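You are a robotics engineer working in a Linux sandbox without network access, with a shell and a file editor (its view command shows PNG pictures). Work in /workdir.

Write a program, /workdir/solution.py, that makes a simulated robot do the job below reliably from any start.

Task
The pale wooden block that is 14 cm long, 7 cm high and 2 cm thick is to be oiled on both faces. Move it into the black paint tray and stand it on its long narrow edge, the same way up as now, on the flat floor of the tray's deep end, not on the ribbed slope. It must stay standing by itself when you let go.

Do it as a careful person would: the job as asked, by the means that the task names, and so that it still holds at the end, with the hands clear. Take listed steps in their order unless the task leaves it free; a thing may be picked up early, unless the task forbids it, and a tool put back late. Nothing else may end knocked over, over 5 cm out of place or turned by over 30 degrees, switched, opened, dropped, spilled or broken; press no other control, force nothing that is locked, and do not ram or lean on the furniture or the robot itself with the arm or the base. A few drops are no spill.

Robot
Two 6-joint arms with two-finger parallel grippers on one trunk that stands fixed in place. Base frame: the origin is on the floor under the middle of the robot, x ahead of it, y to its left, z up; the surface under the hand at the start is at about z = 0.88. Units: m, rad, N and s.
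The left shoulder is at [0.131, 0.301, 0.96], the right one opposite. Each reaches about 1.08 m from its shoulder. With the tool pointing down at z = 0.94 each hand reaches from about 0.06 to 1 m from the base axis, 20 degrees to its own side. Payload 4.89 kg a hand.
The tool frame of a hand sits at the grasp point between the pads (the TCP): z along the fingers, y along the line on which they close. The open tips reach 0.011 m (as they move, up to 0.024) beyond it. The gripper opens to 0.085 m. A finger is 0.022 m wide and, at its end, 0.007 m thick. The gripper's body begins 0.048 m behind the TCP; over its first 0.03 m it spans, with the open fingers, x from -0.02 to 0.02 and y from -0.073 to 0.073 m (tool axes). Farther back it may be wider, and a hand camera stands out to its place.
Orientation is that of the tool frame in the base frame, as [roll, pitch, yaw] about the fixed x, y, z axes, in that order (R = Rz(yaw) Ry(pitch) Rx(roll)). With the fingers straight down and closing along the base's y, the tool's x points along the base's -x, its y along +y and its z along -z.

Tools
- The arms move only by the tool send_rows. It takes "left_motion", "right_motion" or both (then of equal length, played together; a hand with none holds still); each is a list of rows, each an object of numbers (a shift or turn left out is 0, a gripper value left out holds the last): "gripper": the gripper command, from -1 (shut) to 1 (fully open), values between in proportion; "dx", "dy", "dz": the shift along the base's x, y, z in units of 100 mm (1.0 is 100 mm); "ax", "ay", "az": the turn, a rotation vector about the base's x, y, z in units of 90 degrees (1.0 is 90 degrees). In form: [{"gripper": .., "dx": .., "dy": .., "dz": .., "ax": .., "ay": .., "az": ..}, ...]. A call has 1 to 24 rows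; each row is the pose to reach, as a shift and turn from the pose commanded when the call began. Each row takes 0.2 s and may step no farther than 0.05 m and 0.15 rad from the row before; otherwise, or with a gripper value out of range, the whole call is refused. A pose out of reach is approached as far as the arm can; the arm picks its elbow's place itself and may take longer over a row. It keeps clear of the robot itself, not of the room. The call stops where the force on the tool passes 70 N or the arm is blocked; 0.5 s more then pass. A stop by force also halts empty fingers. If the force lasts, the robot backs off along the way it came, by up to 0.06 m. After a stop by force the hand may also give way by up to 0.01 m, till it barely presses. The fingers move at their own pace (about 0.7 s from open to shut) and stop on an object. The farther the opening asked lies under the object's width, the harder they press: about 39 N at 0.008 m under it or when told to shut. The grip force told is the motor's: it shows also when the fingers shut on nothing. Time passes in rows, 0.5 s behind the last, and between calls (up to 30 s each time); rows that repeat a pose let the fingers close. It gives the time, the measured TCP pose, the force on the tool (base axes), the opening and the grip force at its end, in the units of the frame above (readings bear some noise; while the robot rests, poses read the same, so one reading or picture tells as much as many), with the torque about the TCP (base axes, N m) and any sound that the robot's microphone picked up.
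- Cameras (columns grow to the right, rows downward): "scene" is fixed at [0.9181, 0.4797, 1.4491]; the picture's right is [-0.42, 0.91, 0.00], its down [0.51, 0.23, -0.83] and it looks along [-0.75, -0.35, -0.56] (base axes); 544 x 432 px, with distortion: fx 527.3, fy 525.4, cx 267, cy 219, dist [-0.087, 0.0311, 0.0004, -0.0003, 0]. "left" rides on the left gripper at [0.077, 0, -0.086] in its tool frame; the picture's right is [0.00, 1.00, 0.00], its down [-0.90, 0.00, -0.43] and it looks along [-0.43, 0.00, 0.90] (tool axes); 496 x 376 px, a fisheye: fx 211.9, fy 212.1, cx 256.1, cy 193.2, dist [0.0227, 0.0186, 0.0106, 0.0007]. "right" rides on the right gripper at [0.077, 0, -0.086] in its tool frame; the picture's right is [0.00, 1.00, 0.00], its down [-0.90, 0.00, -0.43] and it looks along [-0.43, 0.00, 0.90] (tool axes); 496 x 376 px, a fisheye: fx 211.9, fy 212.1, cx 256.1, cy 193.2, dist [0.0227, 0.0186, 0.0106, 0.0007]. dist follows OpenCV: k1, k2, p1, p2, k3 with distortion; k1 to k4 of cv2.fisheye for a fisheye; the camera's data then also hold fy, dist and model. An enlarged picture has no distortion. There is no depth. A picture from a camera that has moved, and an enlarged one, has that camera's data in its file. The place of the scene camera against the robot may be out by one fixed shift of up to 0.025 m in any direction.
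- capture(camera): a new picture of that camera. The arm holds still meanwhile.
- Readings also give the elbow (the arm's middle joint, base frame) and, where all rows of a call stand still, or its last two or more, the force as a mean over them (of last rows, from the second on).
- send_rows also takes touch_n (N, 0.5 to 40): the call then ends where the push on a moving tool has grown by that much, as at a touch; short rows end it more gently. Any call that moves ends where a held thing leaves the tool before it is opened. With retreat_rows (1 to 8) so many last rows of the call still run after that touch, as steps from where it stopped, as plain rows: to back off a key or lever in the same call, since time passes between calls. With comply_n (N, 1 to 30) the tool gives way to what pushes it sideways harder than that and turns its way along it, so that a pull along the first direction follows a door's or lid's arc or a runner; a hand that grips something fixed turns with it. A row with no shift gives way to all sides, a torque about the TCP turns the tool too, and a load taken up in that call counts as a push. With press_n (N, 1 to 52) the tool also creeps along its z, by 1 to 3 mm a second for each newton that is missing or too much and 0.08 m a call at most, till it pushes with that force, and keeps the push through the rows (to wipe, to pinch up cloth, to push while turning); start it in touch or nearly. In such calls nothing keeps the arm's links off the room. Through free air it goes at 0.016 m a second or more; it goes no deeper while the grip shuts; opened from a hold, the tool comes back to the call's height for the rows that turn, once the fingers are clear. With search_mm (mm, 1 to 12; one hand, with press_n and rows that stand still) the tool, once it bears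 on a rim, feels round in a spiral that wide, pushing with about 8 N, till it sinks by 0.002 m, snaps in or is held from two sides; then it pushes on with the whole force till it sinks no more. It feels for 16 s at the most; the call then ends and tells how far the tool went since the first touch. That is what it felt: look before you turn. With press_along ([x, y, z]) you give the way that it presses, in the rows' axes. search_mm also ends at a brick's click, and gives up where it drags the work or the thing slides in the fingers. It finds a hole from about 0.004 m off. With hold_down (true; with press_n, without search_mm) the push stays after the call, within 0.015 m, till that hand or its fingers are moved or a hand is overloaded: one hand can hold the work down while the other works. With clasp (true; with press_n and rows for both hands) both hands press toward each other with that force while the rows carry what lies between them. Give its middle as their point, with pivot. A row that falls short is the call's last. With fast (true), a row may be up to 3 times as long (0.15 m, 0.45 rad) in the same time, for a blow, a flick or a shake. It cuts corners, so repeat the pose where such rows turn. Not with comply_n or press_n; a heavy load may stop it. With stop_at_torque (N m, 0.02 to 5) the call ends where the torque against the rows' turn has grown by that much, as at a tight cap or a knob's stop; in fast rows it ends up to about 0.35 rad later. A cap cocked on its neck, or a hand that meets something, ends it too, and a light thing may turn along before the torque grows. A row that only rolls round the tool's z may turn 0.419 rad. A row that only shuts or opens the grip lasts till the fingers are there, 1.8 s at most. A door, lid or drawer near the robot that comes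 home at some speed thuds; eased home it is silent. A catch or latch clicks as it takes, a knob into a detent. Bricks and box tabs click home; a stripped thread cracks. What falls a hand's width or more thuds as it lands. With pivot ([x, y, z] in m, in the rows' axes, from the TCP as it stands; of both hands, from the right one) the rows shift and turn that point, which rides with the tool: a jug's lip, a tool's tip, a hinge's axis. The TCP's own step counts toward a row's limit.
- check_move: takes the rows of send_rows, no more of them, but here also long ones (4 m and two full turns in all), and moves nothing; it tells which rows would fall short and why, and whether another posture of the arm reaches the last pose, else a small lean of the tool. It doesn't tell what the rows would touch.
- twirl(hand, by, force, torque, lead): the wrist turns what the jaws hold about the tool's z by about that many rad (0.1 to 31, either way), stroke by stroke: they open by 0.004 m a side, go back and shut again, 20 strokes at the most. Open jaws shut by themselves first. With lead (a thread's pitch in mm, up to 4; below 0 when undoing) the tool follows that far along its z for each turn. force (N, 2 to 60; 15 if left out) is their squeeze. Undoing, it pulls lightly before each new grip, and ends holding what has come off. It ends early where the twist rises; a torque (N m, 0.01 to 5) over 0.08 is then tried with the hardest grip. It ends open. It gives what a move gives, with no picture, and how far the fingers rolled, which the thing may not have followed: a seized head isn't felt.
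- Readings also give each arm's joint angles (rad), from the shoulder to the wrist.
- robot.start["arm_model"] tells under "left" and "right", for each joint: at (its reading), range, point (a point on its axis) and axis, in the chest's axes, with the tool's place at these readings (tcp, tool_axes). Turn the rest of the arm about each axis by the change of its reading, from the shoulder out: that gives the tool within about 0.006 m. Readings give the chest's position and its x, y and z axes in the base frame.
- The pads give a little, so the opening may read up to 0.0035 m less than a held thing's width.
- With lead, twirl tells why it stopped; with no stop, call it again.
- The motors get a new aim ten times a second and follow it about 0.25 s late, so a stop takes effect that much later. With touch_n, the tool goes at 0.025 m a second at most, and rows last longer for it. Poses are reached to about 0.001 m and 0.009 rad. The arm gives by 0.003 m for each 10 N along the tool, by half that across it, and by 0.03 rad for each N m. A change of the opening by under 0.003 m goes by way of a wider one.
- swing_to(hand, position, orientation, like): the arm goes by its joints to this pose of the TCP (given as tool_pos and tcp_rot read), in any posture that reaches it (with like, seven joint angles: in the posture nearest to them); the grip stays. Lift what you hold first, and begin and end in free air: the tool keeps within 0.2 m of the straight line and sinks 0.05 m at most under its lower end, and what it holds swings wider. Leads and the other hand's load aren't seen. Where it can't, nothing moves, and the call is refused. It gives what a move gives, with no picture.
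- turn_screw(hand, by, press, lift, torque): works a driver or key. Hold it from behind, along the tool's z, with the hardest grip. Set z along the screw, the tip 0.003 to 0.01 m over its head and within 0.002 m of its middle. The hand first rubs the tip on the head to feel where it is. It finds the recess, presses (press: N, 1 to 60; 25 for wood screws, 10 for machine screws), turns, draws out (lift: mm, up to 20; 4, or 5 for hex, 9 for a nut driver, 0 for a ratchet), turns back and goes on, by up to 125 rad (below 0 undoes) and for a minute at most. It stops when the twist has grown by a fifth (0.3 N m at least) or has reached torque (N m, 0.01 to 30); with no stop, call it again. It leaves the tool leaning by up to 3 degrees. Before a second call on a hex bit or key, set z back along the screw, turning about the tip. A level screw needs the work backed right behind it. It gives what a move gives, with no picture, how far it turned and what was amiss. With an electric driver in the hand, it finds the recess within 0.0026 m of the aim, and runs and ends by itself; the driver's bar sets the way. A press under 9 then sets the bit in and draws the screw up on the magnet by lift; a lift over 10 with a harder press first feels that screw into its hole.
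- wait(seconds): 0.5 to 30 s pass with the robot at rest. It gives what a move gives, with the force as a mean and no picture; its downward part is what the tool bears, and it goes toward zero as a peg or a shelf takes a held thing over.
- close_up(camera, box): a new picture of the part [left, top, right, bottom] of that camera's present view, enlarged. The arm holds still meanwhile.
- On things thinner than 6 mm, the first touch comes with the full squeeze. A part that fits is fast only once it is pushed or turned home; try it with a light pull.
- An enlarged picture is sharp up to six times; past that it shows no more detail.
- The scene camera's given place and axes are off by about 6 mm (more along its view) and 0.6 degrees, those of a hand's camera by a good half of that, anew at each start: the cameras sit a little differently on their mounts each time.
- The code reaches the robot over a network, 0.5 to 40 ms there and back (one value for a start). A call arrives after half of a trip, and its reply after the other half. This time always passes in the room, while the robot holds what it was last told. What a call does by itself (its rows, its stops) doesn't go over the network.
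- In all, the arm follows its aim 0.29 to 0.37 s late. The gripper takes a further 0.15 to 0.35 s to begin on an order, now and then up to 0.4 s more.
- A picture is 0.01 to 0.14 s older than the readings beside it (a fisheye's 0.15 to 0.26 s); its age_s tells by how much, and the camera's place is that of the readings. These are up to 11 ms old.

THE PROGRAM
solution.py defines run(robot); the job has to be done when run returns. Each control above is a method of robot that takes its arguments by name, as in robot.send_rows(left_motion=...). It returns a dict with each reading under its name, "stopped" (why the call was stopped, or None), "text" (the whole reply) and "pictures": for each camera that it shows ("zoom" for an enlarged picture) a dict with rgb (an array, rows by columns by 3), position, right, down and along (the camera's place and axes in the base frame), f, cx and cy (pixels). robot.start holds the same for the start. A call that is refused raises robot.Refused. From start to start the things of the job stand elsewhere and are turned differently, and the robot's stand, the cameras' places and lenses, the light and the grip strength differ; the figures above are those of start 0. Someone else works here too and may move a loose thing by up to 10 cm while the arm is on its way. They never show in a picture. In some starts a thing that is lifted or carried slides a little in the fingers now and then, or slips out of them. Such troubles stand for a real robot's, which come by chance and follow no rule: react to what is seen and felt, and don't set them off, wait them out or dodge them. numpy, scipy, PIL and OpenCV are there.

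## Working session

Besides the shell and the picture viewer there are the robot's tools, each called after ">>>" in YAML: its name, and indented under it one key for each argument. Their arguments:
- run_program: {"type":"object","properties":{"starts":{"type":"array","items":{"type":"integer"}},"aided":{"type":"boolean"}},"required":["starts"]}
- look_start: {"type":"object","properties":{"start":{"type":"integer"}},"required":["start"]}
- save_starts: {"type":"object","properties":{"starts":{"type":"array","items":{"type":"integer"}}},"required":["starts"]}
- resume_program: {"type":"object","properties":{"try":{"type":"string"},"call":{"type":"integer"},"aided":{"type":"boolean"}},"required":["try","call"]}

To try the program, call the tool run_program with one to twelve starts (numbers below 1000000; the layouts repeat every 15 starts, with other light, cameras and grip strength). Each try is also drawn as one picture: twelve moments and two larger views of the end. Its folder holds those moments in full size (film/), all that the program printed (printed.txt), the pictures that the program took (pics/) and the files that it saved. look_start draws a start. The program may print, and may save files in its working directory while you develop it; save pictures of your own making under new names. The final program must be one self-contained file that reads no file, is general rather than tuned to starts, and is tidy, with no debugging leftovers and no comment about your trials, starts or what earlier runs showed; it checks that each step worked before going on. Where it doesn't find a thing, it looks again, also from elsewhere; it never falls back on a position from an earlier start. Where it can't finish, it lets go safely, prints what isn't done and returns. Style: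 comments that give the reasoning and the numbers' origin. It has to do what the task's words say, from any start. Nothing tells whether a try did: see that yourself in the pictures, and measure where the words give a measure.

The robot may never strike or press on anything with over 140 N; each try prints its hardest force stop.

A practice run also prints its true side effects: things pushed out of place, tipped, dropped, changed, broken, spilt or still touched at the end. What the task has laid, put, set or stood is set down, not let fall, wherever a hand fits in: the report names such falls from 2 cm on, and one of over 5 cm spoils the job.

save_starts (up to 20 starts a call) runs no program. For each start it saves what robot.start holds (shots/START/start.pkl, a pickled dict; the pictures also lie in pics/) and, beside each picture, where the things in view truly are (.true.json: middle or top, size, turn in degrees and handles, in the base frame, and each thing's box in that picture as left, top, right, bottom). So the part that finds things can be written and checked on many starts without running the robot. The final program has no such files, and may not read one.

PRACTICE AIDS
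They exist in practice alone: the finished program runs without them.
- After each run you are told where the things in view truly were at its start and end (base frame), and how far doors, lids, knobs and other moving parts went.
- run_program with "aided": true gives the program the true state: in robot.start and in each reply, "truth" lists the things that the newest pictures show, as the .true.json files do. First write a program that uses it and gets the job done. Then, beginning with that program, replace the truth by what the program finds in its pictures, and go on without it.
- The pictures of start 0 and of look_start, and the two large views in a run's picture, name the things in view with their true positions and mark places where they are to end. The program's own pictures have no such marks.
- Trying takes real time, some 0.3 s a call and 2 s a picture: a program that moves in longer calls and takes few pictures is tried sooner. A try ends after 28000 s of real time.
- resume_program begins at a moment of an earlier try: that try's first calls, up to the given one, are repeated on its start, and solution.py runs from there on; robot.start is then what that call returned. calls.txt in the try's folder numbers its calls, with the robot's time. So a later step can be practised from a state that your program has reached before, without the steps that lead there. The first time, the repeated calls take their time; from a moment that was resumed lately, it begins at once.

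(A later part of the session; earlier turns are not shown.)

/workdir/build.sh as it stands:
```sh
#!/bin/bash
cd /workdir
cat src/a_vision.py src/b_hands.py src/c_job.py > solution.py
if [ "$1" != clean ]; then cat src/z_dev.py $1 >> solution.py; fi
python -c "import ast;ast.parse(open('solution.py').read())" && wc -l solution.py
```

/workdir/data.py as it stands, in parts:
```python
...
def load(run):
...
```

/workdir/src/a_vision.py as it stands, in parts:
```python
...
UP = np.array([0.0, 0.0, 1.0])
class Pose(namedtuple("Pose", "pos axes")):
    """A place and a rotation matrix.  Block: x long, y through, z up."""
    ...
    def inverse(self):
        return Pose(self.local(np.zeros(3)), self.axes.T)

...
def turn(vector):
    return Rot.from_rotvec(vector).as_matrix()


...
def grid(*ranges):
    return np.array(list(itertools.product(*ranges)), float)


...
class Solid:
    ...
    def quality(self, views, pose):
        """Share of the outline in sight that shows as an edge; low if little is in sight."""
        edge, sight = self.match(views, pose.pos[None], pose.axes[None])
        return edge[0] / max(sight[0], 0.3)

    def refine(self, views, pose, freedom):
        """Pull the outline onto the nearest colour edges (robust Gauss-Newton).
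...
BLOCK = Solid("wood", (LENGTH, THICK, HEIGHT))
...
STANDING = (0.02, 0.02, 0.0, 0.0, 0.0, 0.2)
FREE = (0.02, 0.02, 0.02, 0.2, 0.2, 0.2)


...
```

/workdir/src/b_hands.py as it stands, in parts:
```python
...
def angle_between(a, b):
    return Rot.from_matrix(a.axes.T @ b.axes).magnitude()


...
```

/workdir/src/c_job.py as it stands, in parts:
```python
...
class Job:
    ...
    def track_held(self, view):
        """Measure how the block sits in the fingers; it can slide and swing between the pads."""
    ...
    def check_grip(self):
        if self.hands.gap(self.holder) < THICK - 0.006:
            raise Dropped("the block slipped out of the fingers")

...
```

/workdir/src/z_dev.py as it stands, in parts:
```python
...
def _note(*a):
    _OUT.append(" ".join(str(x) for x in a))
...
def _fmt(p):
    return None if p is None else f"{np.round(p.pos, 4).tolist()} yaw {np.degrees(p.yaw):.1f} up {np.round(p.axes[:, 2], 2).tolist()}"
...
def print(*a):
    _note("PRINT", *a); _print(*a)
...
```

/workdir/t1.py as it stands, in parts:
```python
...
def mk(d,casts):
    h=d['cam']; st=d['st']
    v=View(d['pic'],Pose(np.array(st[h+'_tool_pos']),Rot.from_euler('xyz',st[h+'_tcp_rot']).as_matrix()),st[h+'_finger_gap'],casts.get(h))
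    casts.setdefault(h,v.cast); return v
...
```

```bash
cd /workdir && cat src/b_hands.py src/c_job.py src/z_dev.py
```

```text
# ------------------------------------------------------------------ moving

SIDE = {"left": 1, "right": -1}
OTHER = {"left": "right", "right": "left"}
DOWN = np.diag([-1.0, 1.0, -1.0])    # fingers down, closing along the base's y
HALF_TURN = Pose(np.zeros(3), turn(np.pi * UP))
OPEN = 0.085


class Trouble(Exception):
    """A step didn't work; the job goes on after a fresh look."""


class Dropped(Trouble):
    """The block has left the fingers."""


def pointing(pos, heading=0.0, lean=(0.0, 0.0, 0.0)):
    """A tool pose: fingers down, turned about the vertical, then leant (a rotation vector)."""
    return Pose(np.array(pos, float), turn(lean) @ turn(heading * UP) @ DOWN)


def shifted(pose, shift):
    return Pose(pose.pos + shift, pose.axes)


def angle_between(a, b):
    return Rot.from_matrix(a.axes.T @ b.axes).magnitude()


class Hands:
    """Both arms: their readings, their cameras and smooth, checked moves."""

    def __init__(self, robot):
        self.robot = robot
        self.readings = dict(robot.start)
        chest = np.array(robot.start["chest position"])
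        self.base = {hand: chest + robot.start["arm_model"][hand]["point"][0] for hand in SIDE}
        self.cast = dict.fromkeys(SIDE)
        self.camera_fix = {hand: np.zeros(3) for hand in SIDE}    # in the tool frame

    def tool(self, hand):
        return Pose(np.array(self.readings[hand + "_tool_pos"]),
                    Rot.from_euler("xyz", self.readings[hand + "_tcp_rot"]).as_matrix())

    def gap(self, hand):
        return self.readings[hand + "_finger_gap"]

    def look(self, hand):
        picture = dict(self.robot.capture(camera=hand)["pictures"][hand])
        tool = self.tool(hand)
        picture["position"] = picture["position"] + tool.axes @ self.camera_fix[hand]
        view = View(picture, tool, self.gap(hand), self.cast[hand])
        self.cast[hand] = view.cast
        return view

    def spare_reach(self, hand, pos):
        """How much farther out than pos the hand could go with its fingers down.

        From the arm model: 0.817 of upper arm and forearm (0.805 keeps the elbow
        bent), the wrist 0.242 above the TCP, 0.1 inward and 0.134 to the side.
        """
        x, y, z = pos - self.base[hand]
        return np.hypot(np.sqrt(0.805 ** 2 - (z + 0.242) ** 2) + 0.1, 0.134) - np.hypot(x, y)

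    def within_reach(self, hand, pos):
        """pos, drawn in toward the arm's base if it is too far out."""
        outward = unit((pos - self.base[hand]) * (1, 1, 0))
        return pos + outward * min(0.0, self.spare_reach(hand, np.array(pos, float)))

    def posture(self, hand, pose):
        """Split a tool pose into the lean, the arm's bearing and the wrist's twist from it."""
        x, y, _ = pose.pos - self.base[hand]
        bearing = np.arctan2(y, x) + SIDE[hand] * np.arcsin(min(1.0, 0.134 / np.hypot(x, y)))
        fingers = pose.axes[:, 2]
        lean = unit(np.cross(-UP, fingers)) * np.arccos(np.clip(-fingers[2], -1, 1))
        heading = Pose(pose.pos, turn(-lean) @ pose.axes @ DOWN).yaw
        return lean, bearing, wrap(heading - bearing)

    def twist(self, hand, pose):
        return self.posture(hand, pose)[2]

    def _path(self, hand, goal):
        """The pose at a share of the way, and the way's length and turn.

        The heading goes by way of the wrist's twist, so that it never has to
        cross the joint's stop at half a turn.
        """
        start = self.tool(hand)
        ends = [self.posture(hand, pose) for pose in (start, goal)]
        a, b = (np.r_[pose.pos, bearing + twist, lean]
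                for pose, (lean, bearing, twist) in zip((start, goal), ends))

        def pose_at(share):
            p = a + share * (b - a)
            return pointing(p[:3], p[3], p[4:])
        return pose_at, np.linalg.norm((b - a)[:3]), abs((b - a)[3]) + np.linalg.norm((b - a)[4:])

    def move(self, goals, speed=0.2, touch=None):
        """Move one or both hands in a straight line, easing in and out.

        speed is the top speed in m/s.  With touch (N) the move may end early at
        a touch and then returns True; any other stop is a Trouble.
        """
        paths = {hand: self._path(hand, goal) for hand, goal in goals.items()}
        # A row lasts 0.2 s and may turn 0.15 rad; three rows ease in and three out.
        steps = max(max(length / (0.2 * speed), angle / 0.12) for _, length, angle in paths.values())
        count = int(np.ceil(steps)) + 3
        pace = np.minimum(np.minimum(np.arange(1, count + 1), np.arange(count, 0, -1)), 4)
        shares = np.r_[0, np.cumsum(pace)] / pace.sum()
        for first in range(0, count, 24):
            call = {} if touch is None else {"touch_n": touch}
            for hand, (pose_at, _, _) in paths.items():
                origin = pose_at(shares[first])
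                call[hand + "_motion"] = [self._row(origin, pose_at(share))
                                          for share in shares[first + 1:first + 25]]
            stopped = self._send(call)
            if stopped and "left the tool" in stopped:
                raise Dropped("the block slipped out of the fingers")
            if stopped and touch is not None and "force" in stopped:
                return True
            if stopped:
                raise Trouble(stopped)
        for hand, goal in goals.items():
            if np.linalg.norm(self.tool(hand).pos - goal.pos) > 0.01:
                raise Trouble(f"the {hand} hand fell short of its goal")
        return False

    @staticmethod
    def _row(origin, pose):
        shift = (pose.pos - origin.pos) / 0.1
        rotation = Rot.from_matrix(pose.axes @ origin.axes.T).as_rotvec() / (np.pi / 2)
        return dict(zip(("dx", "dy", "dz", "ax", "ay", "az"), map(float, np.r_[shift, rotation])))

    def _send(self, call):
        reply = self.robot.send_rows(**call)
        self.readings.update(reply)
        return reply["stopped"]

    def grip(self, hand, gap):
        """Bring the fingers to a gap (0: the hardest grip) and wait till they are there."""
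        for _ in range(3):
            stopped = self._send({hand + "_motion": [{"gripper": 2 * gap / OPEN - 1}]})
            holding = gap == 0 and self.readings[hand + "_grip_force"] > 5
            if not stopped and (holding or abs(self.gap(hand) - gap) < 0.003):
                return


# ------------------------------------------------------------------ the job

# The block is gripped across its thickness, the TCP 0.028 under its top: the whole
# pad bears, and the gripper's body stays 0.02 above the block and clear of the rim.
GRIP = Pose(np.array([0.0, 0.0, HEIGHT / 2 - 0.028]), DOWN)
CARRY_Z = RIM_Z + 0.02       # the block's foot passes the rim by this much
CARRY_SPEED = 0.08           # under half the 0.19 m/s that would tip it if it fell
GOOD_BLOCK, GOOD_TRAY = 0.75, 0.5    # least share of the outline that must show


def foot(block):
    return block.at(BLOCK.corners)[:, 2].min()


def tilt(block):
    return np.arccos(np.clip(block.axes[2, 2], -1, 1))


def like(pose, reference):
    """Of a pose and its twin half a turn about z, the one nearer to the reference."""
    return pose if pose.axes[:, 0] @ reference.axes[:, 0] > 0 else pose @ HALF_TURN


class Job:
    def __init__(self, robot):
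        self.hands = Hands(robot)
        self.tray = self.block = None
        self.holder = None       # the hand that has the block
        self.held = None         # the block's pose in that hand's tool frame

    # ---- finding things

    def survey(self):
        """Pictures from high over the bench: first in front of the arms, then from elsewhere."""
        for x, left_y, right_y in ((0.48, 0.3, -0.12), (0.62, 0.15, -0.3), (0.4, 0.5, 0.05),
                                   (0.45, 0.0, -0.45)):
            self.hands.move({"left": pointing((x, left_y, 1.22)),
                             "right": pointing((x + 0.04, right_y, 1.22))})
            yield [self.hands.look(hand) for hand in SIDE]

    def find_things(self):
        """Find the tray and the standing block anywhere within the arms' reach."""
        tray = block = None
        for views in self.survey():
            found, quality = TRAY.search(views, places_around(
                (0.55, 0), 0.35, 0.7, 0.012, [RIM_Z - TRAY_HEIGHT / 2]), yaws(6), STANDING, 3)
            tray = found if quality > GOOD_TRAY else tray
            found, quality = BLOCK.search(views, places_around(
                (0.55, 0), 0.35, 0.75, 0.008, [BENCH_Z + HEIGHT / 2]), yaws(10), STANDING)
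            block = found if quality > GOOD_BLOCK else block
            if tray is not None and block is not None:
                self.tray, self.block = tray, block
                return self.find_deep_end()
        raise Trouble("the tray wasn't found" if tray is None else "the block wasn't found")

    def find_deep_end(self):
        """Look straight down into the tray: the ribs make the slope the rougher end."""
        hand = "left" if self.tray.pos[1] > 0 else "right"
        for ahead, z in ((0.04, 1.2), (0.0, 1.16), (0.08, 1.14)):
            x, y, _ = self.tray.pos
            self.travel(hand, pointing(self.hands.within_reach(hand, (x + ahead, y, z))))
            views = [self.hands.look(h) for h in (hand, OTHER[hand])]
            if self.track_tray(views):
                evidence = ribbing(views[0], self.tray)
                if abs(evidence) > 0.5:
                    self.tray = self.tray if evidence > 0 else self.tray @ HALF_TURN
                    return
        self.tray = None
        raise Trouble("the tray's deep end wasn't made out")

    def track_tray(self, views):
        """Find the tray again; somebody may have moved it by 0.1."""
        found, quality = TRAY.search(views, places_around(
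            self.tray.pos, 0.132, 0.132, 0.012, self.tray.pos[2:]), yaws(6), STANDING, 3)
        if quality > GOOD_TRAY:
            self.tray = like(found, self.tray)
        return quality > GOOD_TRAY

    def track_held(self, view):
        """Measure how the block sits in the fingers; it can slide and swing between the pads."""
        self.check_grip()
        expected = self.hands.tool(self.holder) @ self.held
        slides = grid(np.arange(-0.024, 0.025, 0.004), (0,), np.arange(-0.04, 0.013, 0.004))
        swings = expected.axes @ turn(np.radians(np.arange(-30, 31, 5))[:, None] * (0, 1, 0))
        found, quality = BLOCK.search([view], expected.at(slides), swings,
                                      (0.02, 0.003, 0.02, 0.005, 0.2, 0.01), 3)
        if quality > 0.6:
            self.held = self.hands.tool(self.holder).inverse() @ found
            self.held = Pose(self.held.pos * (1, 0, 1), self.held.axes)
        self.block = self.hands.tool(self.holder) @ self.held

    def check_grip(self):
        if self.hands.gap(self.holder) < THICK - 0.006:
            raise Dropped("the block slipped out of the fingers")

    # ---- getting about

    def travel(self, hand, goal, speed=0.2):
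        """Move a hand while the other keeps 0.42 to its side, high up, and watches the tray."""
        other = OTHER[hand]
        side = SIDE[other]
        y = side * (max(side * goal.pos[1], side * self.tray.pos[1]) + 0.42)
        post = pointing((np.clip(self.tray.pos[0], 0.45, 0.6), y, 1.2), 0.0, (-side * 0.45, 0, 0))
        self.hands.move({hand: goal, other: post}, speed)

    def goal(self, hand):
        """The block's pose in the middle of the flat floor, or up to 0.02 nearer for a long reach."""
        for off in (0.0, 0.01, 0.02):
            side = np.sign(self.tray.local(self.hands.base[hand])[1])
            x, y, _ = self.tray.at((np.mean(FLOOR_X), side * off, 0))
            if self.hands.spare_reach(hand, np.array([x, y, CARRY_Z + 0.045])) > 0:
                return Pose(np.array([x, y, FLOOR_Z + HEIGHT / 2]), self.tray.axes @ turn(np.pi / 2 * UP))
        return None

    def in_deep_end(self, block, margin=0.0):
        x, y, _ = self.tray.local(block.at(BLOCK.corners)).T
        return (x.min() > FLOOR_X[0] - margin and x.max() < FLOOR_X[1] + margin
                and np.abs(y).max() < FLOOR_HALF_WIDTH + margin)

    # ---- picking up

    def pick_standing(self, hand):
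        """Close in on the block, looking again at each stage, and grip it from above."""
        hands = self.hands
        if hands.gap(hand) < OPEN - 0.005:
            hands.grip(hand, OPEN)
        stage, above = 0, (0.13, 0.06)
        for _ in range(8):
            grasp = min((self.block @ GRIP, self.block @ HALF_TURN @ GRIP),
                        key=lambda pose: abs(hands.twist(hand, pose)))
            self.travel(hand, shifted(grasp, above[stage] * UP))
            found, quality = BLOCK.search([hands.look(hand)], places_around(
                self.block.pos, 0.13, 0.13, 0.005, self.block.pos[2:]), yaws(6),
                (0.02, 0.02, 0.005, 0, 0, 0.2), 4)
            if quality < GOOD_BLOCK:
                if stage == 0:
                    raise Trouble("the block isn't where it was")
                stage = 0
                continue
            found = like(Pose(np.r_[found.pos[:2], self.block.pos[2]], found.axes), self.block)
            moved = np.linalg.norm(found.pos - self.block.pos) > 0.012 or angle_between(found, self.block) > 0.1
            self.block = found
            if not moved:
                stage += 1
                if stage == len(above):
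                    break
        else:
            raise Trouble("the block doesn't stay put")
        grasp = like(self.block @ GRIP, hands.tool(hand))
        if self.in_deep_end(self.block, 0.03):
            hands.grip(hand, 0.04)
        hands.move({hand: shifted(grasp, above[-1] * UP)})
        if hands.move({hand: grasp}, 0.025, touch=5):
            raise Trouble("the fingers met something on the way down")
        seen = BLOCK.refine([view := hands.look(hand)], self.block, (0.02, 0.02, 0.005, 0, 0, 0.2))
        if BLOCK.quality([view], seen) < 0.6 or abs(self.block.local(seen.pos)[1]) > 0.006:
            raise Trouble("the block isn't between the fingers")
        hands.grip(hand, 0)
        if abs(hands.gap(hand) - THICK) > 0.005:
            raise Trouble("the fingers didn't close on the block")
        self.holder = hand
        self.held = hands.tool(hand).inverse() @ self.block
        self.held = like(Pose(self.held.pos * (1, 0, 1), DOWN), self.held)
        self.calibrate_camera(hand)

    def calibrate_camera(self, hand):
        """Gripped but still standing, the block is at a known height and midway between the pads.

        What the picture says otherwise is the error of the camera's mount.
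        """
        view, tool = self.hands.look(hand), self.hands.tool(hand)
        seen = BLOCK.refine([view], tool @ self.held, (0.02, 0.006, 0.01, 0, 0, 0.02))
        if BLOCK.quality([view], seen) > GOOD_BLOCK:
            error = tool.local(seen.pos) - self.held.pos
            self.hands.camera_fix[hand] -= error * (0, 1, 1)
            self.held = shifted(self.held, error * (1, 0, 0))

    # ---- setting down

    def tool_for(self, target):
        """The holder's pose that puts the block at target, whichever way round is the smaller turn."""
        now = self.hands.twist(self.holder, self.hands.tool(self.holder))
        poses = [pose @ self.held.inverse() for pose in (target, target @ HALF_TURN)]
        # The wrist turns 3.05 rad each way; 2.6 leaves room for corrections.
        return min((pose for pose in poses if abs(self.hands.twist(self.holder, pose)) < 2.6),
                   key=lambda pose: abs(self.hands.twist(self.holder, pose) - now))

    def lift(self, z):
        """Raise the block till its lowest corner is at z, also if it slides meanwhile."""
        hand = self.holder
        for _ in range(3):
            rise = z - foot(self.hands.tool(hand) @ self.held)
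            if rise < 0.005:
                return
            self.hands.move({hand: shifted(self.hands.tool(hand), rise * UP)}, CARRY_SPEED)
            self.track_held(self.hands.look(hand))

    def look_at_work(self):
        views = [self.hands.look(hand) for hand in (self.holder, OTHER[self.holder])]
        self.track_held(views[0])
        if not self.track_tray(views):
            raise Trouble("the tray is out of sight")

    def place(self):
        hands, hand = self.hands, self.holder
        for _ in range(8):
            goal = self.goal(hand)
            if goal is None:
                raise Trouble("the tray is out of this hand's reach")
            inside = self.in_deep_end(self.block, 0.005)
            height = FLOOR_Z + 0.012 if inside else CARRY_Z
            self.lift(height)
            target = self.tool_for(shifted(goal, (height - FLOOR_Z) * UP))
            if not inside:
                self.travel(hand, target, CARRY_SPEED)
            elif hands.move({hand: target}, 0.025, touch=5):
                self.lift(CARRY_Z)
            self.look_at_work()
            if inside and self.in_deep_end(self.block) and foot(self.block) < FLOOR_Z + 0.02:
                if self.set_down(FLOOR_Z):
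                    return
        raise Trouble("the block couldn't be brought down on the tray's floor")

    def set_down(self, level):
        """Lower the block, levelled, till it bears on the surface at that level; then let go."""
        hands, hand = self.hands, self.holder
        upright = Pose(np.r_[self.block.pos[:2], level + HEIGHT / 2], turn(self.block.yaw * UP))
        touched = hands.move({hand: shifted(self.tool_for(upright), -0.012 * UP)}, 0.015, touch=5)
        self.track_held(hands.look(hand))
        if not touched or abs(foot(self.block) - level) > 0.005 or tilt(self.block) > 0.06:
            return False
        self.release()
        return True

    def release(self):
        """Open only as far as clears the block, for the tray's wall is near, and back out."""
        hands, hand = self.hands, self.holder
        hands.grip(hand, min(OPEN, hands.gap(hand) + 0.02))
        self.holder = None
        hands.move({hand: hands.tool(hand) @ Pose(np.array([0, 0, -0.12]), np.eye(3))}, 0.1)
        hands.grip(hand, OPEN)

    def stands_in_tray(self, hand):
        views = [self.hands.look(h) for h in (hand, OTHER[hand])]
        self.track_tray(views)
        seen = BLOCK.refine(views[:1], self.block, (0.01, 0.01, 0.004, 0, 0.05, 0.1))
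        return (BLOCK.quality(views[:1], seen) > GOOD_BLOCK and self.in_deep_end(seen)
                and np.linalg.norm(seen.pos - self.block.pos) < 0.01 and tilt(seen) < 0.08)

    def choose_hand(self):
        def room(hand):
            return self.hands.spare_reach(hand, self.block.pos + 0.13 * UP)
        able = [hand for hand in SIDE if room(hand) > 0]
        return max(able, key=lambda hand: (self.goal(hand) is not None, room(hand)))

    def work(self):
        for _ in range(4):
            try:
                self.find_things()
                hand = self.choose_hand()
                self.pick_standing(hand)
                self.place()
                if self.stands_in_tray(hand):
                    return True
            except Trouble as trouble:
                print("Trouble:", trouble)
                if self.holder and self.hands.gap(self.holder) > 0.01:
                    return False
                self.holder = None
                for hand in SIDE:
                    self.hands.grip(hand, OPEN)
                self.hands.move({hand: shifted(self.hands.tool(hand), max(0, 1.1 - self.hands.tool(hand).pos[2]) * UP) for hand in SIDE})
        return False


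def run(robot):
    print("done" if Job(robot).work() else "NOT DONE")


# ---- development wrapper
import pickle as _pickle, sys as _sys, traceback as _tb, time as _time
_run = run
_LOG = []
_OUT = []
_TRUTH = {}
def _note(*a):
    _OUT.append(" ".join(str(x) for x in a))
def _rec(tag, rep):
    t = rep.get("truth")
    if t:
        for x in (t["things"] if isinstance(t, dict) else t):
            _TRUTH[x["name"] + ("top" if "top" in x else "")] = x
    _LOG.append((tag, dict(rep)))
def _tr():
    return " ".join(f"{k[:5]}:{_TRUTH[k]['centre']},{_TRUTH[k]['yaw']},t{_TRUTH[k].get('tilt')}" for k in ("maple offcut", "paint tray") if k in _TRUTH)
class _Spy:
    def __init__(s, r):
        s._r = r; s.start = r.start; s.Refused = r.Refused; _rec("start", r.start); s.n = 0
    def __getattr__(s, name):
        def f(**kw):
            rep = getattr(s._r, name)(**kw); s.n += 1
            tag = "/".join(fr.name for fr in _tb.extract_stack() if fr.name not in ("f", "run", "_run", "work", "<module>", "_send", "<listcomp>", "w") and fr.filename == _tb.extract_stack()[-1].filename)
            _rec(tag, rep)
            if name == "capture":
                _note(s.n, "  cap", kw["camera"], _tr())
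            else:
                hs = [h for h in SIDE if h + "_motion" in kw] or list(SIDE)
                extra = [l[:110] for l in rep["text"].split("\n") if not l.startswith(("left", "right", "chest", "t:"))]
                _note(s.n, rep.get("t"), tag, *[f"{h[0]}{rep[h + '_tool_pos']} F{rep[h + '_wrist_force']} g{rep[h + '_finger_gap']}" for h in hs if h + "_tool_pos" in rep], *extra)
            return rep
        return f
def _fmt(p):
    return None if p is None else f"{np.round(p.pos, 4).tolist()} yaw {np.degrees(p.yaw):.1f} up {np.round(p.axes[:, 2], 2).tolist()}"
_search = Solid.search
def w(self, *a, **k):
    t = _time.process_time(); r = _search(self, *a, **k)
    _note("      search", self.colour, _fmt(r[0]), "q", round(float(r[1]), 2), f"{_time.process_time() - t:.1f}s")
    return r
Solid.search = w
_print = print
def print(*a):
    _note("PRINT", *a); _print(*a)
def run(robot):
    try:
        _run(_Spy(robot))
    finally:
        _pickle.dump(_LOG, open("log.pkl", "wb")); open("out.txt", "w").write("\n".join(_OUT) + "\n")
```

```bash
cd /workdir && ls; ls runs; cat runs/007_start5/out.txt | cut -c1-260 | head -80; cat data.py; cat t2.py
```

```text
aided1.py
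build.sh
chk.py
col.py
data.py
pics
runs
sheet.py
shots
solution.py
src
start0
t1.py
t2.py
t3.py
t4.py
t5.py
t6.py
tl.py
002_start0
002_start5
003_start1
003_start10
003_start11
003_start12
003_start13
003_start2
003_start3
003_start4
003_start6
003_start7
003_start8
003_start9
004_start0
007_start13
007_start45
007_start5
1 3.0 find_things/survey/move l[0.4801, 0.2997, 1.2201] F[-0.1, 0.0, -0.5] g0.0849 r[0.5201, -0.1199, 1.2201] F[0.7, -0.2, 0.4] g0.085
2   cap left maple:[0.374, 0.242, 0.915],-9.0,t0 paint:[0.616, -0.105, 0.912],92.0,t0
3   cap right maple:[0.374, 0.242, 0.915],-9.0,t0 paint:[0.616, -0.105, 0.912],92.0,t0
      search black [0.615, -0.1036, 0.9125] yaw 92.0 up [0.0, 0.0, 1.0] q 0.93 0.6s
      search wood [0.372, 0.2399, 0.915] yaw 170.5 up [0.0, 0.0, 1.0] q 0.99 0.7s
4 7.1 find_things/find_deep_end/travel/move l[0.5995, 0.3165, 1.1996] F[-1.3, -0.6, 0.4] g0.0849 r[0.655, -0.1032, 1.1998] F[0.7, 0.0, 0.5] g0.085
5   cap right maple:[0.374, 0.242, 0.915],-9.0,t0 paint:[0.616, -0.105, 0.912],92.0,t0
6   cap left maple:[0.374, 0.242, 0.915],-9.0,t0 paint:[0.616, -0.105, 0.912],92.0,t0
      search black [0.6166, -0.1037, 0.9125] yaw 91.7 up [0.0, 0.0, 1.0] q 0.86 0.4s
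7 11.1 pick_standing/travel/move l[0.3724, 0.2403, 1.0522] F[-0.9, 0.3, 0.3] g0.0849 r[0.6001, -0.5248, 1.1998] F[-0.1, -0.2, -0.9] g0.085
8   cap left maple:[0.374, 0.242, 0.915],-9.0,t0 paint:[0.616, -0.105, 0.912],92.0,t0
      search wood [0.3736, 0.2402, 0.9177] yaw 170.7 up [0.0, 0.0, 1.0] q 1.0 0.0s
9 12.9 pick_standing/travel/move l[0.3736, 0.2401, 0.9821] F[-1.3, 0.3, -0.3] g0.0849 r[0.5995, -0.5233, 1.1996] F[0.2, 0.1, 1.2] g0.085
10   cap left maple:[0.374, 0.242, 0.915],-9.0,t0 paint:[0.616, -0.105, 0.912],92.0,t0
      search wood [0.3747, 0.2398, 0.9176] yaw 170.7 up [0.0, 0.0, 1.0] q 1.0 0.1s
11 14.4 pick_standing/move l[0.3745, 0.24, 0.9821] F[0.3, 0.8, 0.2] g0.0849
12 18.5 pick_standing/move l[0.3747, 0.2399, 0.9221] F[-0.2, -0.2, 0.7] g0.0849
13   cap left maple:[0.374, 0.242, 0.915],-9.0,t0 paint:[0.616, -0.105, 0.912],92.0,t0
14 20.2 pick_standing/grip l[0.3746, 0.2399, 0.9222] F[-0.9, 0.7, 1.7] g0.0195
15   cap left maple:[0.373, 0.24, 0.915],-9.0,t0 paint:[0.616, -0.105, 0.912],92.0,t0
16 22.8 place/lift/move l[0.3746, 0.2395, 1.0065] F[0.1, -0.3, -1.5] g0.0195
17   cap left maple:[0.373, 0.24, 1.0],-9.0,t0 paint:[0.616, -0.105, 0.912],92.0,t0
      search wood [0.3584, 0.2423, 0.9723] yaw 169.7 up [0.94, -0.15, 0.31] q 1.0 0.1s
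18 25.3 place/lift/move l[0.3745, 0.2398, 1.0764] F[0.0, -0.1, -0.7] g0.0195
19   cap left maple:[0.373, 0.24, 1.069],-9.0,t0 paint:[0.616, -0.105, 0.912],92.0,t0
      search wood [0.3398, 0.245, 1.0332] yaw 143.3 up [0.99, -0.16, 0.02] q 0.85 0.1s
20 30.9 place/travel/move l[0.521, -0.0852, 1.0478] F[0.7, 0.1, -1.9] g0.0188 r[0.6001, -0.5989, 1.2001] F[0.3, 0.1, 0.0] g0.085
21 34.5 place/travel/move l[0.577, -0.2071, 1.0398] F[-0.4, -0.3, -1.5] g0.0188 r[0.6, -0.627, 1.2007] F[-1.2, 0.1, 1.0] g0.085 the left forearm leant on something, up to 25 N
22   cap left maple:[0.584, -0.207, 1.038],29.0,t89 paint:[0.637, -0.11, 0.913],95.0,t0
23   cap right maple:[0.584, -0.207, 1.038],29.0,t89 paint:[0.637, -0.11, 0.913],95.0,t0
      search wood [0.6223, -0.2054, 1.0034] yaw -177.9 up [-0.11, 0.01, 0.99] q 0.73 0.1s
      search black [0.6357, -0.1274, 0.9125] yaw 96.4 up [0.0, 0.0, 1.0] q 0.62 0.2s
PRINT Trouble: the tray is out of this hand's reach
PRINT NOT DONE
import pickle,glob,numpy as np
def load(run):
    L=pickle.load(open(run+'/log.pkl','rb')); out=[]; st={}; truth={}
    for i,(tag,rep) in enumerate(L):
        st={**st,**rep}
        t=rep.get('truth')
        if t:
            for x in (t['things'] if isinstance(t,dict) else t): truth[x['name']+('top' if 'top' in x else '')]=x
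        for c,p in rep.get('pictures',{}).items():
            out.append(dict(run=run,i=i,tag=tag,cam=c,pic=p,st=st,truth=dict(truth)))
    return out
from t1 import *
for run in sorted(glob.glob('runs/00[23]*')):
    D=[d for d in load(run) if d['cam']!='scene' and d['tag']!='start']; casts={}
    V=[mk(d,casts) for d in D]; T=D[1]['truth']
    tr=Pose(np.array(T['paint tray']['centre']),turn(np.radians(T['paint tray']['yaw'])*UP))
    print(run[-7:],'rib',[round(float(ribbing([v],tr)),1) for v in V[:2]+V[7:9]],end=' ')
    for d,v in zip(D,V):
        if d['cam']=='left' and d['tag'] in('shut','lift','carry','lower','touch') and d['st']['left_finger_gap']>0.01:
            t=d['truth']['maple offcut']; p=Pose(np.array(t['centre']),turn(np.radians(t['yaw'])*UP))
            tool=Rot.from_euler('xyz',d['st']['left_tcp_rot']).as_matrix()
            if p.axes[:,0]@tool[:,0]<0: p=p@Pose(np.zeros(3),turn(np.pi*UP))
            f=BLOCK.refine([v],p@Pose(np.array([0.004,0,-0.004]),turn([0,0.05,0])),(0.02,0.005,0.02,0.005,0.2,0.01)); e=p.inverse()@f
            print(np.round(np.r_[e.pos*1000,np.degrees(Rot.from_matrix(e.axes).as_rotvec()[1])]).astype(int),round(BLOCK.quality([v],f),1),end=' ')
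    print()
```

```bash
cd /workdir && ls runs/007_start5 runs/007_start5/pics; cat t1.py; cat sheet.py; python sheet.py /tmp/a.png $(ls runs/007_start5/pics/*.png | sed -n '7,12p')
```

```text
runs/007_start5:
calls.txt
film
film.png
log.pkl
out.txt
pics
printed.txt
solution.py

runs/007_start5/pics:
000_left.json
000_left.png
000_right.json
000_right.png
000_scene.json
000_scene.png
002_left.json
002_left.png
003_right.json
003_right.png
006_right.json
006_right.png
007_left.json
007_left.png
009_left.json
009_left.png
012_left.json
012_left.png
016_left.json
016_left.png
018_left.json
018_left.png
020_left.json
020_left.png
023_left.json
023_left.png
027_left.json
027_left.png
028_right.json
028_right.png
import sys,time; sys.path.insert(0,'src')
from a_vision import *
from data import *
from PIL import Image
def mk(d,casts):
    h=d['cam']; st=d['st']
    v=View(d['pic'],Pose(np.array(st[h+'_tool_pos']),Rot.from_euler('xyz',st[h+'_tcp_rot']).as_matrix()),st[h+'_finger_gap'],casts.get(h))
    casts.setdefault(h,v.cast); return v
def draw(v,items=(),img=None):
    im=(v.picture['rgb'] if img is None else np.repeat((img*255)[...,None],3,2)).astype(np.uint8).copy(); im[~v.seen]=im[~v.seen]//2+np.array([0,0,90],np.uint8)
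    for S,p in items:
        if p is None: continue
        pts,out,w=S.outline(v,p.pos[None],p.axes[None],14)
        for x,y in v.project(pts[w>0]):
            if abs(x)<2000 and abs(y)<2000: cv2.circle(im,(int(round(x)),int(round(y))),1,(255,0,0) if S is BLOCK else (0,255,0),-1)
    return im
def err(p,t):
    if p is None: return None
    return np.round((p.pos-t['centre'])*1000).astype(int).tolist(),round(float(np.degrees(wrap(p.yaw-np.radians(t['yaw']),np.pi))),1)
if __name__=='__main__':
  rows=[]
  for run in sorted(glob.glob('runs/00[23]*')):
    D=[d for d in load(run) if d['cam']!='scene' and d['tag']!='start']; casts={}
    V=[mk(d,casts) for d in D]; T=D[1]['truth']
    t0=time.time()
    b,q=BLOCK.search(V[:2],places_around((0.55,0),0.32,0.7,0.008,[0.915]),yaws(10),STANDING); t1=time.time()
    tr,qt=TRAY.search(V[:2],places_around((0.55,0),0.3,0.6,0.012,[0.9125]),yaws(6),STANDING,3); t2=time.time()
    print(run[-7:],'B',err(b,T['maple offcut']),round(q,2),round(t1-t0,1),'T',err(tr,T['paint tray']),round(qt,2),round(t2-t1,1),'rib',round(ribbing(V[:2],tr)*np.cos(tr.yaw-np.radians(T['paint tray']['yaw'])),2),end=' | ')
    for v in V[2:5]:
        bb,q=BLOCK.search([v],places_around(b.pos,0.12,0.12,0.005,[0.915]),yaws(6),(0.02,0.02,0.005,0,0,0.2),3)
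        print(err(bb,T['maple offcut']),round(q,2),end=' ')
    print()
    rows.append(np.hstack([draw(V[0],[(BLOCK,b),(TRAY,tr)],V[0].wood),draw(V[1],[(BLOCK,b),(TRAY,tr)],V[1].black),draw(V[4],[(BLOCK,bb)]),draw(V[7],[],V[7].wood)]))
  Image.fromarray(np.vstack(rows[:4])).save('pics/s.png')
import sys,glob
from PIL import Image
fs=sys.argv[2:]
n=len(fs);c=3
W=Image.new('RGB',(544*c,432*((n+c-1)//c)))
for i,f in enumerate(fs): W.paste(Image.open(f),(544*(i%c),432*(i//c)))
W.save(sys.argv[1])
```

View /tmp/a.png

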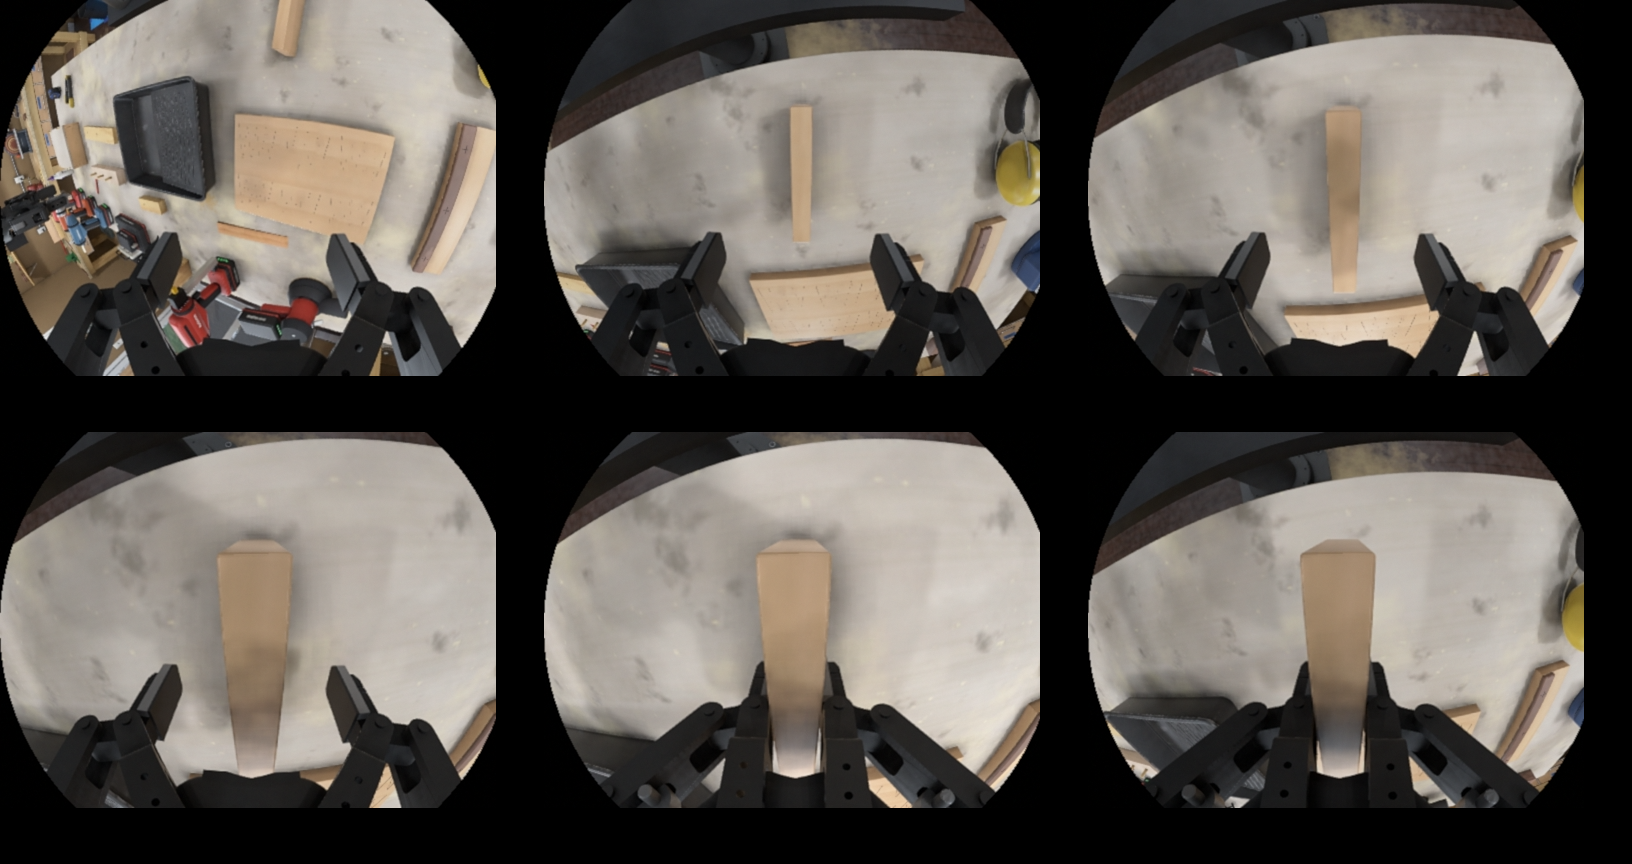

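```bash
cd /workdir && cat runs/003_start12/printed.txt | tail -15 | cut -c1-300; cat > t7.py <<'EOF'
from t1 import *
IN_GRIP=(0.02,0.003,0.02,0.005,0.2,0.01)
def ang(a,b): return Rot.from_matrix(a.axes.T@b.axes).magnitude()
G=sorted(grid((0,-0.012,0.012),(0,-0.012,-0.024),(0,-0.25,0.25)),key=lambda g:np.linalg.norm(g*(1,1,0.06)))
def track(v,exp):
    for n,(s,k,w) in enumerate(G):
        f=BLOCK.refine([v],exp@Pose(np.array([s,0,k]),turn([0,w,0])),IN_GRIP)
        q=BLOCK.quality([v],f)
        if q>0.85 and ang(f,exp)<0.6 and np.linalg.norm(f.pos-exp.pos)<0.035: return f,q,n
    return exp,0,-1
rng=np.random.default_rng(0)
for run in sorted(glob.glob('runs/00[23]*')):
    D=[d for d in load(run) if d['cam']!='scene' and d['tag']!='start']; casts={}
    V=[mk(d,casts) for d in D]
    print(run[-7:],end=' ')
    for d,v in zip(D,V):
        if d['cam']=='left' and d['tag'] in('lift','carry','lower') and d['st']['left_finger_gap']>0.01:
            t=d['truth']['maple offcut']; p=Pose(np.array(t['centre']),turn(np.radians(t['yaw'])*UP))
            tool=Rot.from_euler('xyz',d['st']['left_tcp_rot']).as_matrix()
            if p.axes[:,0]@tool[:,0]<0: p=p@Pose(np.zeros(3),turn(np.pi*UP))
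            p=BLOCK.refine([v],p,(0.02,0.006,0.02,0,0,0.02))
            for _ in range(2):
                g=np.array([rng.uniform(-0.012,0.012),0,rng.uniform(0,0.018)]); w=rng.uniform(-0.3,0.3)
                f,q,n=track(v,p@Pose(g,turn([0,w,0]))); e=p.inverse()@f
                print(np.round(np.r_[e.pos[[0,2]]*1000,np.degrees(Rot.from_matrix(e.axes).as_rotvec()[1])]).astype(int),round(q,1),n,end=' | ')
    print()
EOF
python t7.py
```

```text
_start0 [0 0 0] 1.0 0 | [0 0 0] 1.0 2 | [0 0 0] 1.0 0 | [0 0 0] 1.0 1 | [0 0 0] 1.0 0 | [0 0 0] 1.0 1 | [0 0 0] 1.0 5 | [0 0 0] 1.0 0 | 
_start5 [ 0  0 -1] 1.0 4 | [ 0  0 -1] 1.0 0 | [ 0 -1 -1] 1.0 0 | [ 0 -1 -1] 1.0 0 | [ 0 -1 -1] 1.0 4 | [ 0 -1 -1] 1.0 1 | [ 0 -1 -1] 1.0 0 | [ 0 -1 -1] 1.0 0 | 
_start1 [ 0 -1 -1] 1.0 0 | [ 0 -1 -1] 1.0 7 | [ 0  0 -1] 1.0 0 | [ 0  0 -1] 1.0 0 | [ 0 -1 -1] 1.0 1 | [1 1 0] 1.0 0 | [ 0 -1 -1] 1.0 5 | [ 0 -1 -1] 1.0 12 | 
start10 [0 0 1] 1.0 0 | [0 0 1] 1.0 8 | [0 1 1] 1.0 1 | [0 1 1] 1.0 4 | [0 1 1] 1.0 6 | [0 1 1] 1.0 1 | [0 0 0] 1.0 0 | [0 0 0] 1.0 4 | 
start11 [4 0 0] 0.9 12 | [ 4 -1  0] 0.9 0 | [ 0  0 -1] 1.0 0 | [0 4 4] 0.9 0 | [0 0 0] 1.0 0 | [0 0 0] 1.0 7 | [0 4 4] 0.9 0 | [0 0 0] 1.0 7 | 
start12 
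start13 [2 8 8] 0.9 0 | [ 0  0 -1] 1.0 0 | 
_start2 [0 0 0] 1.0 0 | [0 0 0] 1.0 0 | [ 0  0 -1] 1.0 0 | [ 0  0 -1] 1.0 0 | [ 0 -1 -1] 1.0 0 | [ 0 -1 -1] 1.0 1 | [ 0  0 -1] 1.0 7 | [0 0 0] 1.0 1 | 
_start3 [0 0 0] 1.0 7 | [0 0 0] 1.0 0 | [1 1 1] 1.0 0 | [0 0 0] 1.0 1 | [1 2 2] 0.9 0 | [0 0 0] 1.0 0 | [0 0 0] 1.0 0 | [0 0 0] 1.0 0 | 
_start4 [0 3 3] 1.0 0 | [0 3 3] 1.0 1 | [0 0 0] 1.0 0 | [0 0 0] 1.0 0 | [0 0 0] 1.0 0 | [0 0 0] 1.0 0 | [-1  3  3] 1.0 0 | [0 1 1] 1.0 0 | 
_start6 [0 0 0] 1.0 0 | [0 0 0] 1.0 3 | [0 7 8] 0.9 0 | [0 0 0] 1.0 0 | [0 0 0] 1.0 3 | [0 0 0] 1.0 0 | [1 1 1] 1.0 0 | [0 0 0] 1.0 0 | 
_start7 [1 1 0] 1.0 0 | [ 0  0 -1] 1.0 0 | [ 0  0 -1] 1.0 0 | [1 1 1] 1.0 0 | [ 0  0 -1] 1.0 3 | [2 4 4] 0.9 0 | [1 1 1] 1.0 0 | [ 0  0 -1] 1.0 0 | 
_start8 [0 0 0] 1.0 1 | [0 0 0] 1.0 0 | [ 0 -1 -1] 1.0 0 | [ 0 -1 -1] 1.0 1 | [2 4 4] 0.9 0 | [ 0 -1 -1] 1.0 3 | [0 0 0] 1.0 0 | [0 0 0] 1.0 7 | 
_start9 [ 0  0 -1] 1.0 0 | [0 6 6] 0.9 0 | [1 4 5] 0.9 0 | [0 0 0] 1.0 0 | [1 3 3] 0.9 0 | [0 0 0] 1.0 0 | [ 0  0 -1] 1.0 0 | [ 0  0 -1] 1.0 1 | 
```

```bash
cd /workdir && python - <<'EOF'
s=open('src/c_job.py').read()
a=s.index("    def track_held(self, view):"); b=s.index("    def check_grip(self):")
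s=s[:a]+'''    def track_held(self, view):
        """Measure how the block sits in the fingers; it can slide and swing between the pads.

        Seen edge-on, a block swung far over looks much like an upright one.  So
        the nearest guesses go first, and only fits near the last pose count.
        """
        self.check_grip()
        tool = self.hands.tool(self.holder)
        self.block = tool @ self.held
        for sink, swing, slide in grid((0, -0.012, -0.024), (0, -0.25, 0.25), (0, -0.012, 0.012)):
            found = self.block @ Pose(np.array([slide, 0, sink]), turn((0, swing, 0)))
            for _ in range(2):
                found = BLOCK.refine([view], found, IN_GRIP)
            if (BLOCK.quality([view], found) > 0.85 and angle_between(found, self.block) < 0.6
                    and np.linalg.norm(found.pos - self.block.pos) < 0.035):
                change = self.block.inverse() @ found
                swing = Rot.from_matrix(change.axes).as_rotvec() * (0, 1, 0)
                self.held = self.held @ Pose(change.pos * (1, 0, 1), turn(swing))
                self.block = tool @ self.held
                return

'''+s[b:]
open('src/c_job.py','w').write(s)
s=open('src/a_vision.py').read()
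s=s.replace("FREE = (0.02, 0.02, 0.02, 0.2, 0.2, 0.2)\n","IN_GRIP = (0.02, 0.003, 0.02, 0.005, 0.2, 0.01)\nFREE = (0.02, 0.02, 0.02, 0.2, 0.2, 0.2)\n")
open('src/a_vision.py','w').write(s)
s=open('src/z_dev.py').read()
s=s.replace("_print = print\n",'''_th = Job.track_held
def w(self, *a, **k):
    r = _th(self, *a, **k)
    _note("      held", np.round(self.held.pos, 4).tolist(), "up", np.round(self.held.axes[:, 2], 3).tolist(), "block", _fmt(self.block))
    return r
Job.track_held = w
_rb = ribbing
def ribbing(*a):
    r = _rb(*a); _note("      ribbing", round(float(r), 2)); return r
_print = print
''')
open('src/z_dev.py','w').write(s)
EOF
./build.sh
```

```text
782 solution.py
```

>>> run_program:
  starts: [5,13,45]
  aided: true

```text
start 5: the program ran to its end; ended at 42 s after 31 calls; force stops 0; side effects: none; picture: runs/008_start5/film.png
truly, at the start (base frame, m): maple offcut middle [0.374, 0.242, 0.915], turned -9.0 degrees; paint tray top [0.619, -0.21, 0.884], turned 92.0 degrees; dowel 3 middle [0.777, -0.45, 0.93], slid to 0.0 (shut -0.001, open 0.015); paint tray middle [0.616, -0.105, 0.912], turned 92.0 degrees; corner glue block middle [0.85, -0.225, 0.895], turned 95.0 degrees; maple end panel middle [0.67, 0.27, 0.889], turned 88.0 degrees; dowel 2 middle [0.78, -0.53, 0.93], slid to 0.0 (shut -0.001, open 0.015); hanging cleat middle [0.61, -0.55, 0.889], turned 87.0 degrees; dowelled rail middle [0.78, -0.53, 0.899], turned 92.0 degrees; dowel 1 middle [0.783, -0.61, 0.93], slid to 0.0 (shut -0.001, open 0.015); battery charger cord middle [1.003, -0.222, 0.931]; battery charger plug middle [1.034, -0.15, 1.0], turned -90.0 degrees; ear defenders middle [0.37, 0.6, 0.921], turned 90.0 degrees; battery pack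 middle [1.04, -0.4, 0.954], turned -90.0 degrees; brad nailer safety tip middle [0.918, 0.052, 1.084], slid to -0.0 (shut 0.0, open 0.006); panel with scribe moulding middle [0.67, 0.57, 0.893], turned -179.0 degrees
truly, at the end (base frame, m): maple offcut middle [0.621, -0.212, 0.919], turned 2.0 degrees; paint tray middle [0.616, -0.105, 0.912], turned 92.0 degrees; corner glue block middle [0.85, -0.225, 0.895], turned 95.0 degrees; dowel 3 middle [0.777, -0.45, 0.93], slid to 0.0 (shut -0.001, open 0.015); drawer bottom screw 4 middle [0.56, -0.847, 0.975], slid to 0.0 (shut -0.001, open 0.019); hanging cleat middle [0.61, -0.55, 0.889], turned 87.0 degrees; dowel 1 middle [0.783, -0.61, 0.93], slid to 0.0 (shut -0.001, open 0.015); dowel 2 middle [0.78, -0.53, 0.93], slid to 0.0 (shut -0.001, open 0.015); drawer bottom screw 3 middle [0.765, -0.833, 0.975], slid to 0.0 (shut -0.001, open 0.019); dowelled rail middle [0.78, -0.53, 0.899], turned 92.0 degrees; battery charger cord middle [1.003, -0.222, 0.931]; brad nailer safety tip middle [0.918, 0.052, 1.084], slid to -0.0 (shut 0.0, open 0.006); flat carpenter pencil middle [0.85, -0.73, 0.883], turned 160.0 degrees; upturned drawer box middle [0.67, -0.95, 0.924], turned 94.0 degrees; glue gun trigger middle [0.994, -0.687, 1.034], slid to -0.0 (shut 0.0, open 0.008); cedar shim middle [0.85, 0.15, 0.884], turned 94.0 degrees
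truly, parts that move: dowel 3 slides from -1 (shut) to 15 (open) mm: 0 at the start, 0 to 0 on the way, 0 at the end; dowel 2 slides from -1 (shut) to 15 (open) mm: 0 at the start, 0 to 0 on the way, 0 at the end; dowel 1 slides from -1 (shut) to 15 (open) mm: 0 at the start, 0 to 0 on the way, 0 at the end; brad nailer safety tip slides from 0 (shut) to 6 (open) mm: -0 at the start, -0 to -0 on the way, -0 at the end; brad nailer trigger slides from 0 (shut) to 8 (open) mm: -0 at the start, -0 to -0 on the way, -0 at the end; orbital sander switch turns from 0 (shut) to 50 (open) degrees: -0 at the start, -0 to -0 on the way, -0 at the end; drawer bottom screw 3 slides from -1 (shut) to 19 (open) mm: 0 at the start, 0 to 0 on the way, 0 at the end; glue gun trigger slides from 0 (shut) to 8 (open) mm: -0 at the start, -0 to -0 on the way, -0 at the end
done

start 13: the program ran to its end; ended at 42 s after 31 calls; force stops 0; side effects: none; picture: runs/008_start13/film.png
truly, at the start (base frame, m): maple offcut middle [0.476, 0.364, 0.915], turned -108.0 degrees; paint tray top [0.466, -0.162, 0.884], turned 21.0 degrees; paint tray middle [0.565, -0.125, 0.912], turned 21.0 degrees; maple end panel middle [0.77, 0.32, 0.889], turned 88.0 degrees; corner glue block middle [0.865, -0.12, 0.895], turned 95.0 degrees; ear defenders middle [0.47, 0.65, 0.921], turned 90.0 degrees; panel with scribe moulding middle [0.77, 0.62, 0.893], turned -179.0 degrees
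truly, at the end (base frame, m): maple offcut middle [0.471, -0.167, 0.919], turned 110.0 degrees; paint tray top [0.466, -0.162, 0.884], turned 21.0 degrees; paint tray middle [0.565, -0.125, 0.912], turned 21.0 degrees; drawer bottom screw 4 middle [0.66, -0.797, 0.975], slid to 0.0 (shut -0.001, open 0.019); hanging cleat middle [0.71, -0.5, 0.889], turned 87.0 degrees; spring clamp middle [0.482, -0.82, 0.892], turned 160.0 degrees; dowel 1 middle [0.883, -0.56, 0.93], slid to 0.0 (shut -0.001, open 0.015); corner glue block middle [0.865, -0.12, 0.895], turned 95.0 degrees; dowel 2 middle [0.88, -0.48, 0.93], slid to 0.0 (shut -0.001, open 0.015); dowelled rail middle [0.88, -0.48, 0.899], turned 92.0 degrees
truly, parts that move: drawer bottom screw 4 slides from -1 (shut) to 19 (open) mm: 0 at the start, 0 to 0 on the way, 0 at the end; dowel 1 slides from -1 (shut) to 15 (open) mm: 0 at the start, 0 to 0 on the way, 0 at the end; dowel 2 slides from -1 (shut) to 15 (open) mm: 0 at the start, 0 to 0 on the way, 0 at the end; dowel 3 slides from -1 (shut) to 15 (open) mm: 0 at the start, 0 to 0 on the way, 0 at the end; drawer bottom screw 3 slides from -1 (shut) to 19 (open) mm: 0 at the start, 0 to 0 on the way, 0 at the end; top tool chest drawer slides from 0 (shut) to 215 (open) mm: 0 at the start, 0 to 0 on the way, 0 at the end
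done

start 45: the program ran to its end; ended at 41 s after 31 calls; force stops 0; side effects: none; picture: runs/008_start45/film.png
truly, at the start (base frame, m): maple offcut middle [0.385, 0.424, 0.915], turned 165.0 degrees; paint tray top [0.439, 0.042, 0.884], turned -94.0 degrees; paint tray middle [0.432, -0.063, 0.912], turned -94.0 degrees; ear defenders middle [0.42, 0.65, 0.921], turned 90.0 degrees; maple end panel middle [0.72, 0.32, 0.889], turned 88.0 degrees; cedar shim middle [0.9, 0.2, 0.884], turned 94.0 degrees; panel with scribe moulding middle [0.72, 0.62, 0.893], turned -179.0 degrees
truly, at the end (base frame, m): maple offcut middle [0.437, 0.039, 0.919], turned 176.0 degrees; paint tray top [0.439, 0.042, 0.884], turned -94.0 degrees; paint tray middle [0.432, -0.063, 0.912], turned -94.0 degrees; hanging cleat middle [0.66, -0.5, 0.889], turned 87.0 degrees; drawer bottom screw 4 middle [0.61, -0.797, 0.975], slid to 0.0 (shut -0.001, open 0.019); maple end panel middle [0.72, 0.32, 0.889], turned 88.0 degrees
truly, parts that move: drawer bottom screw 4 slides from -1 (shut) to 19 (open) mm: 0 at the start, 0 to 0 on the way, 0 at the end
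done
```

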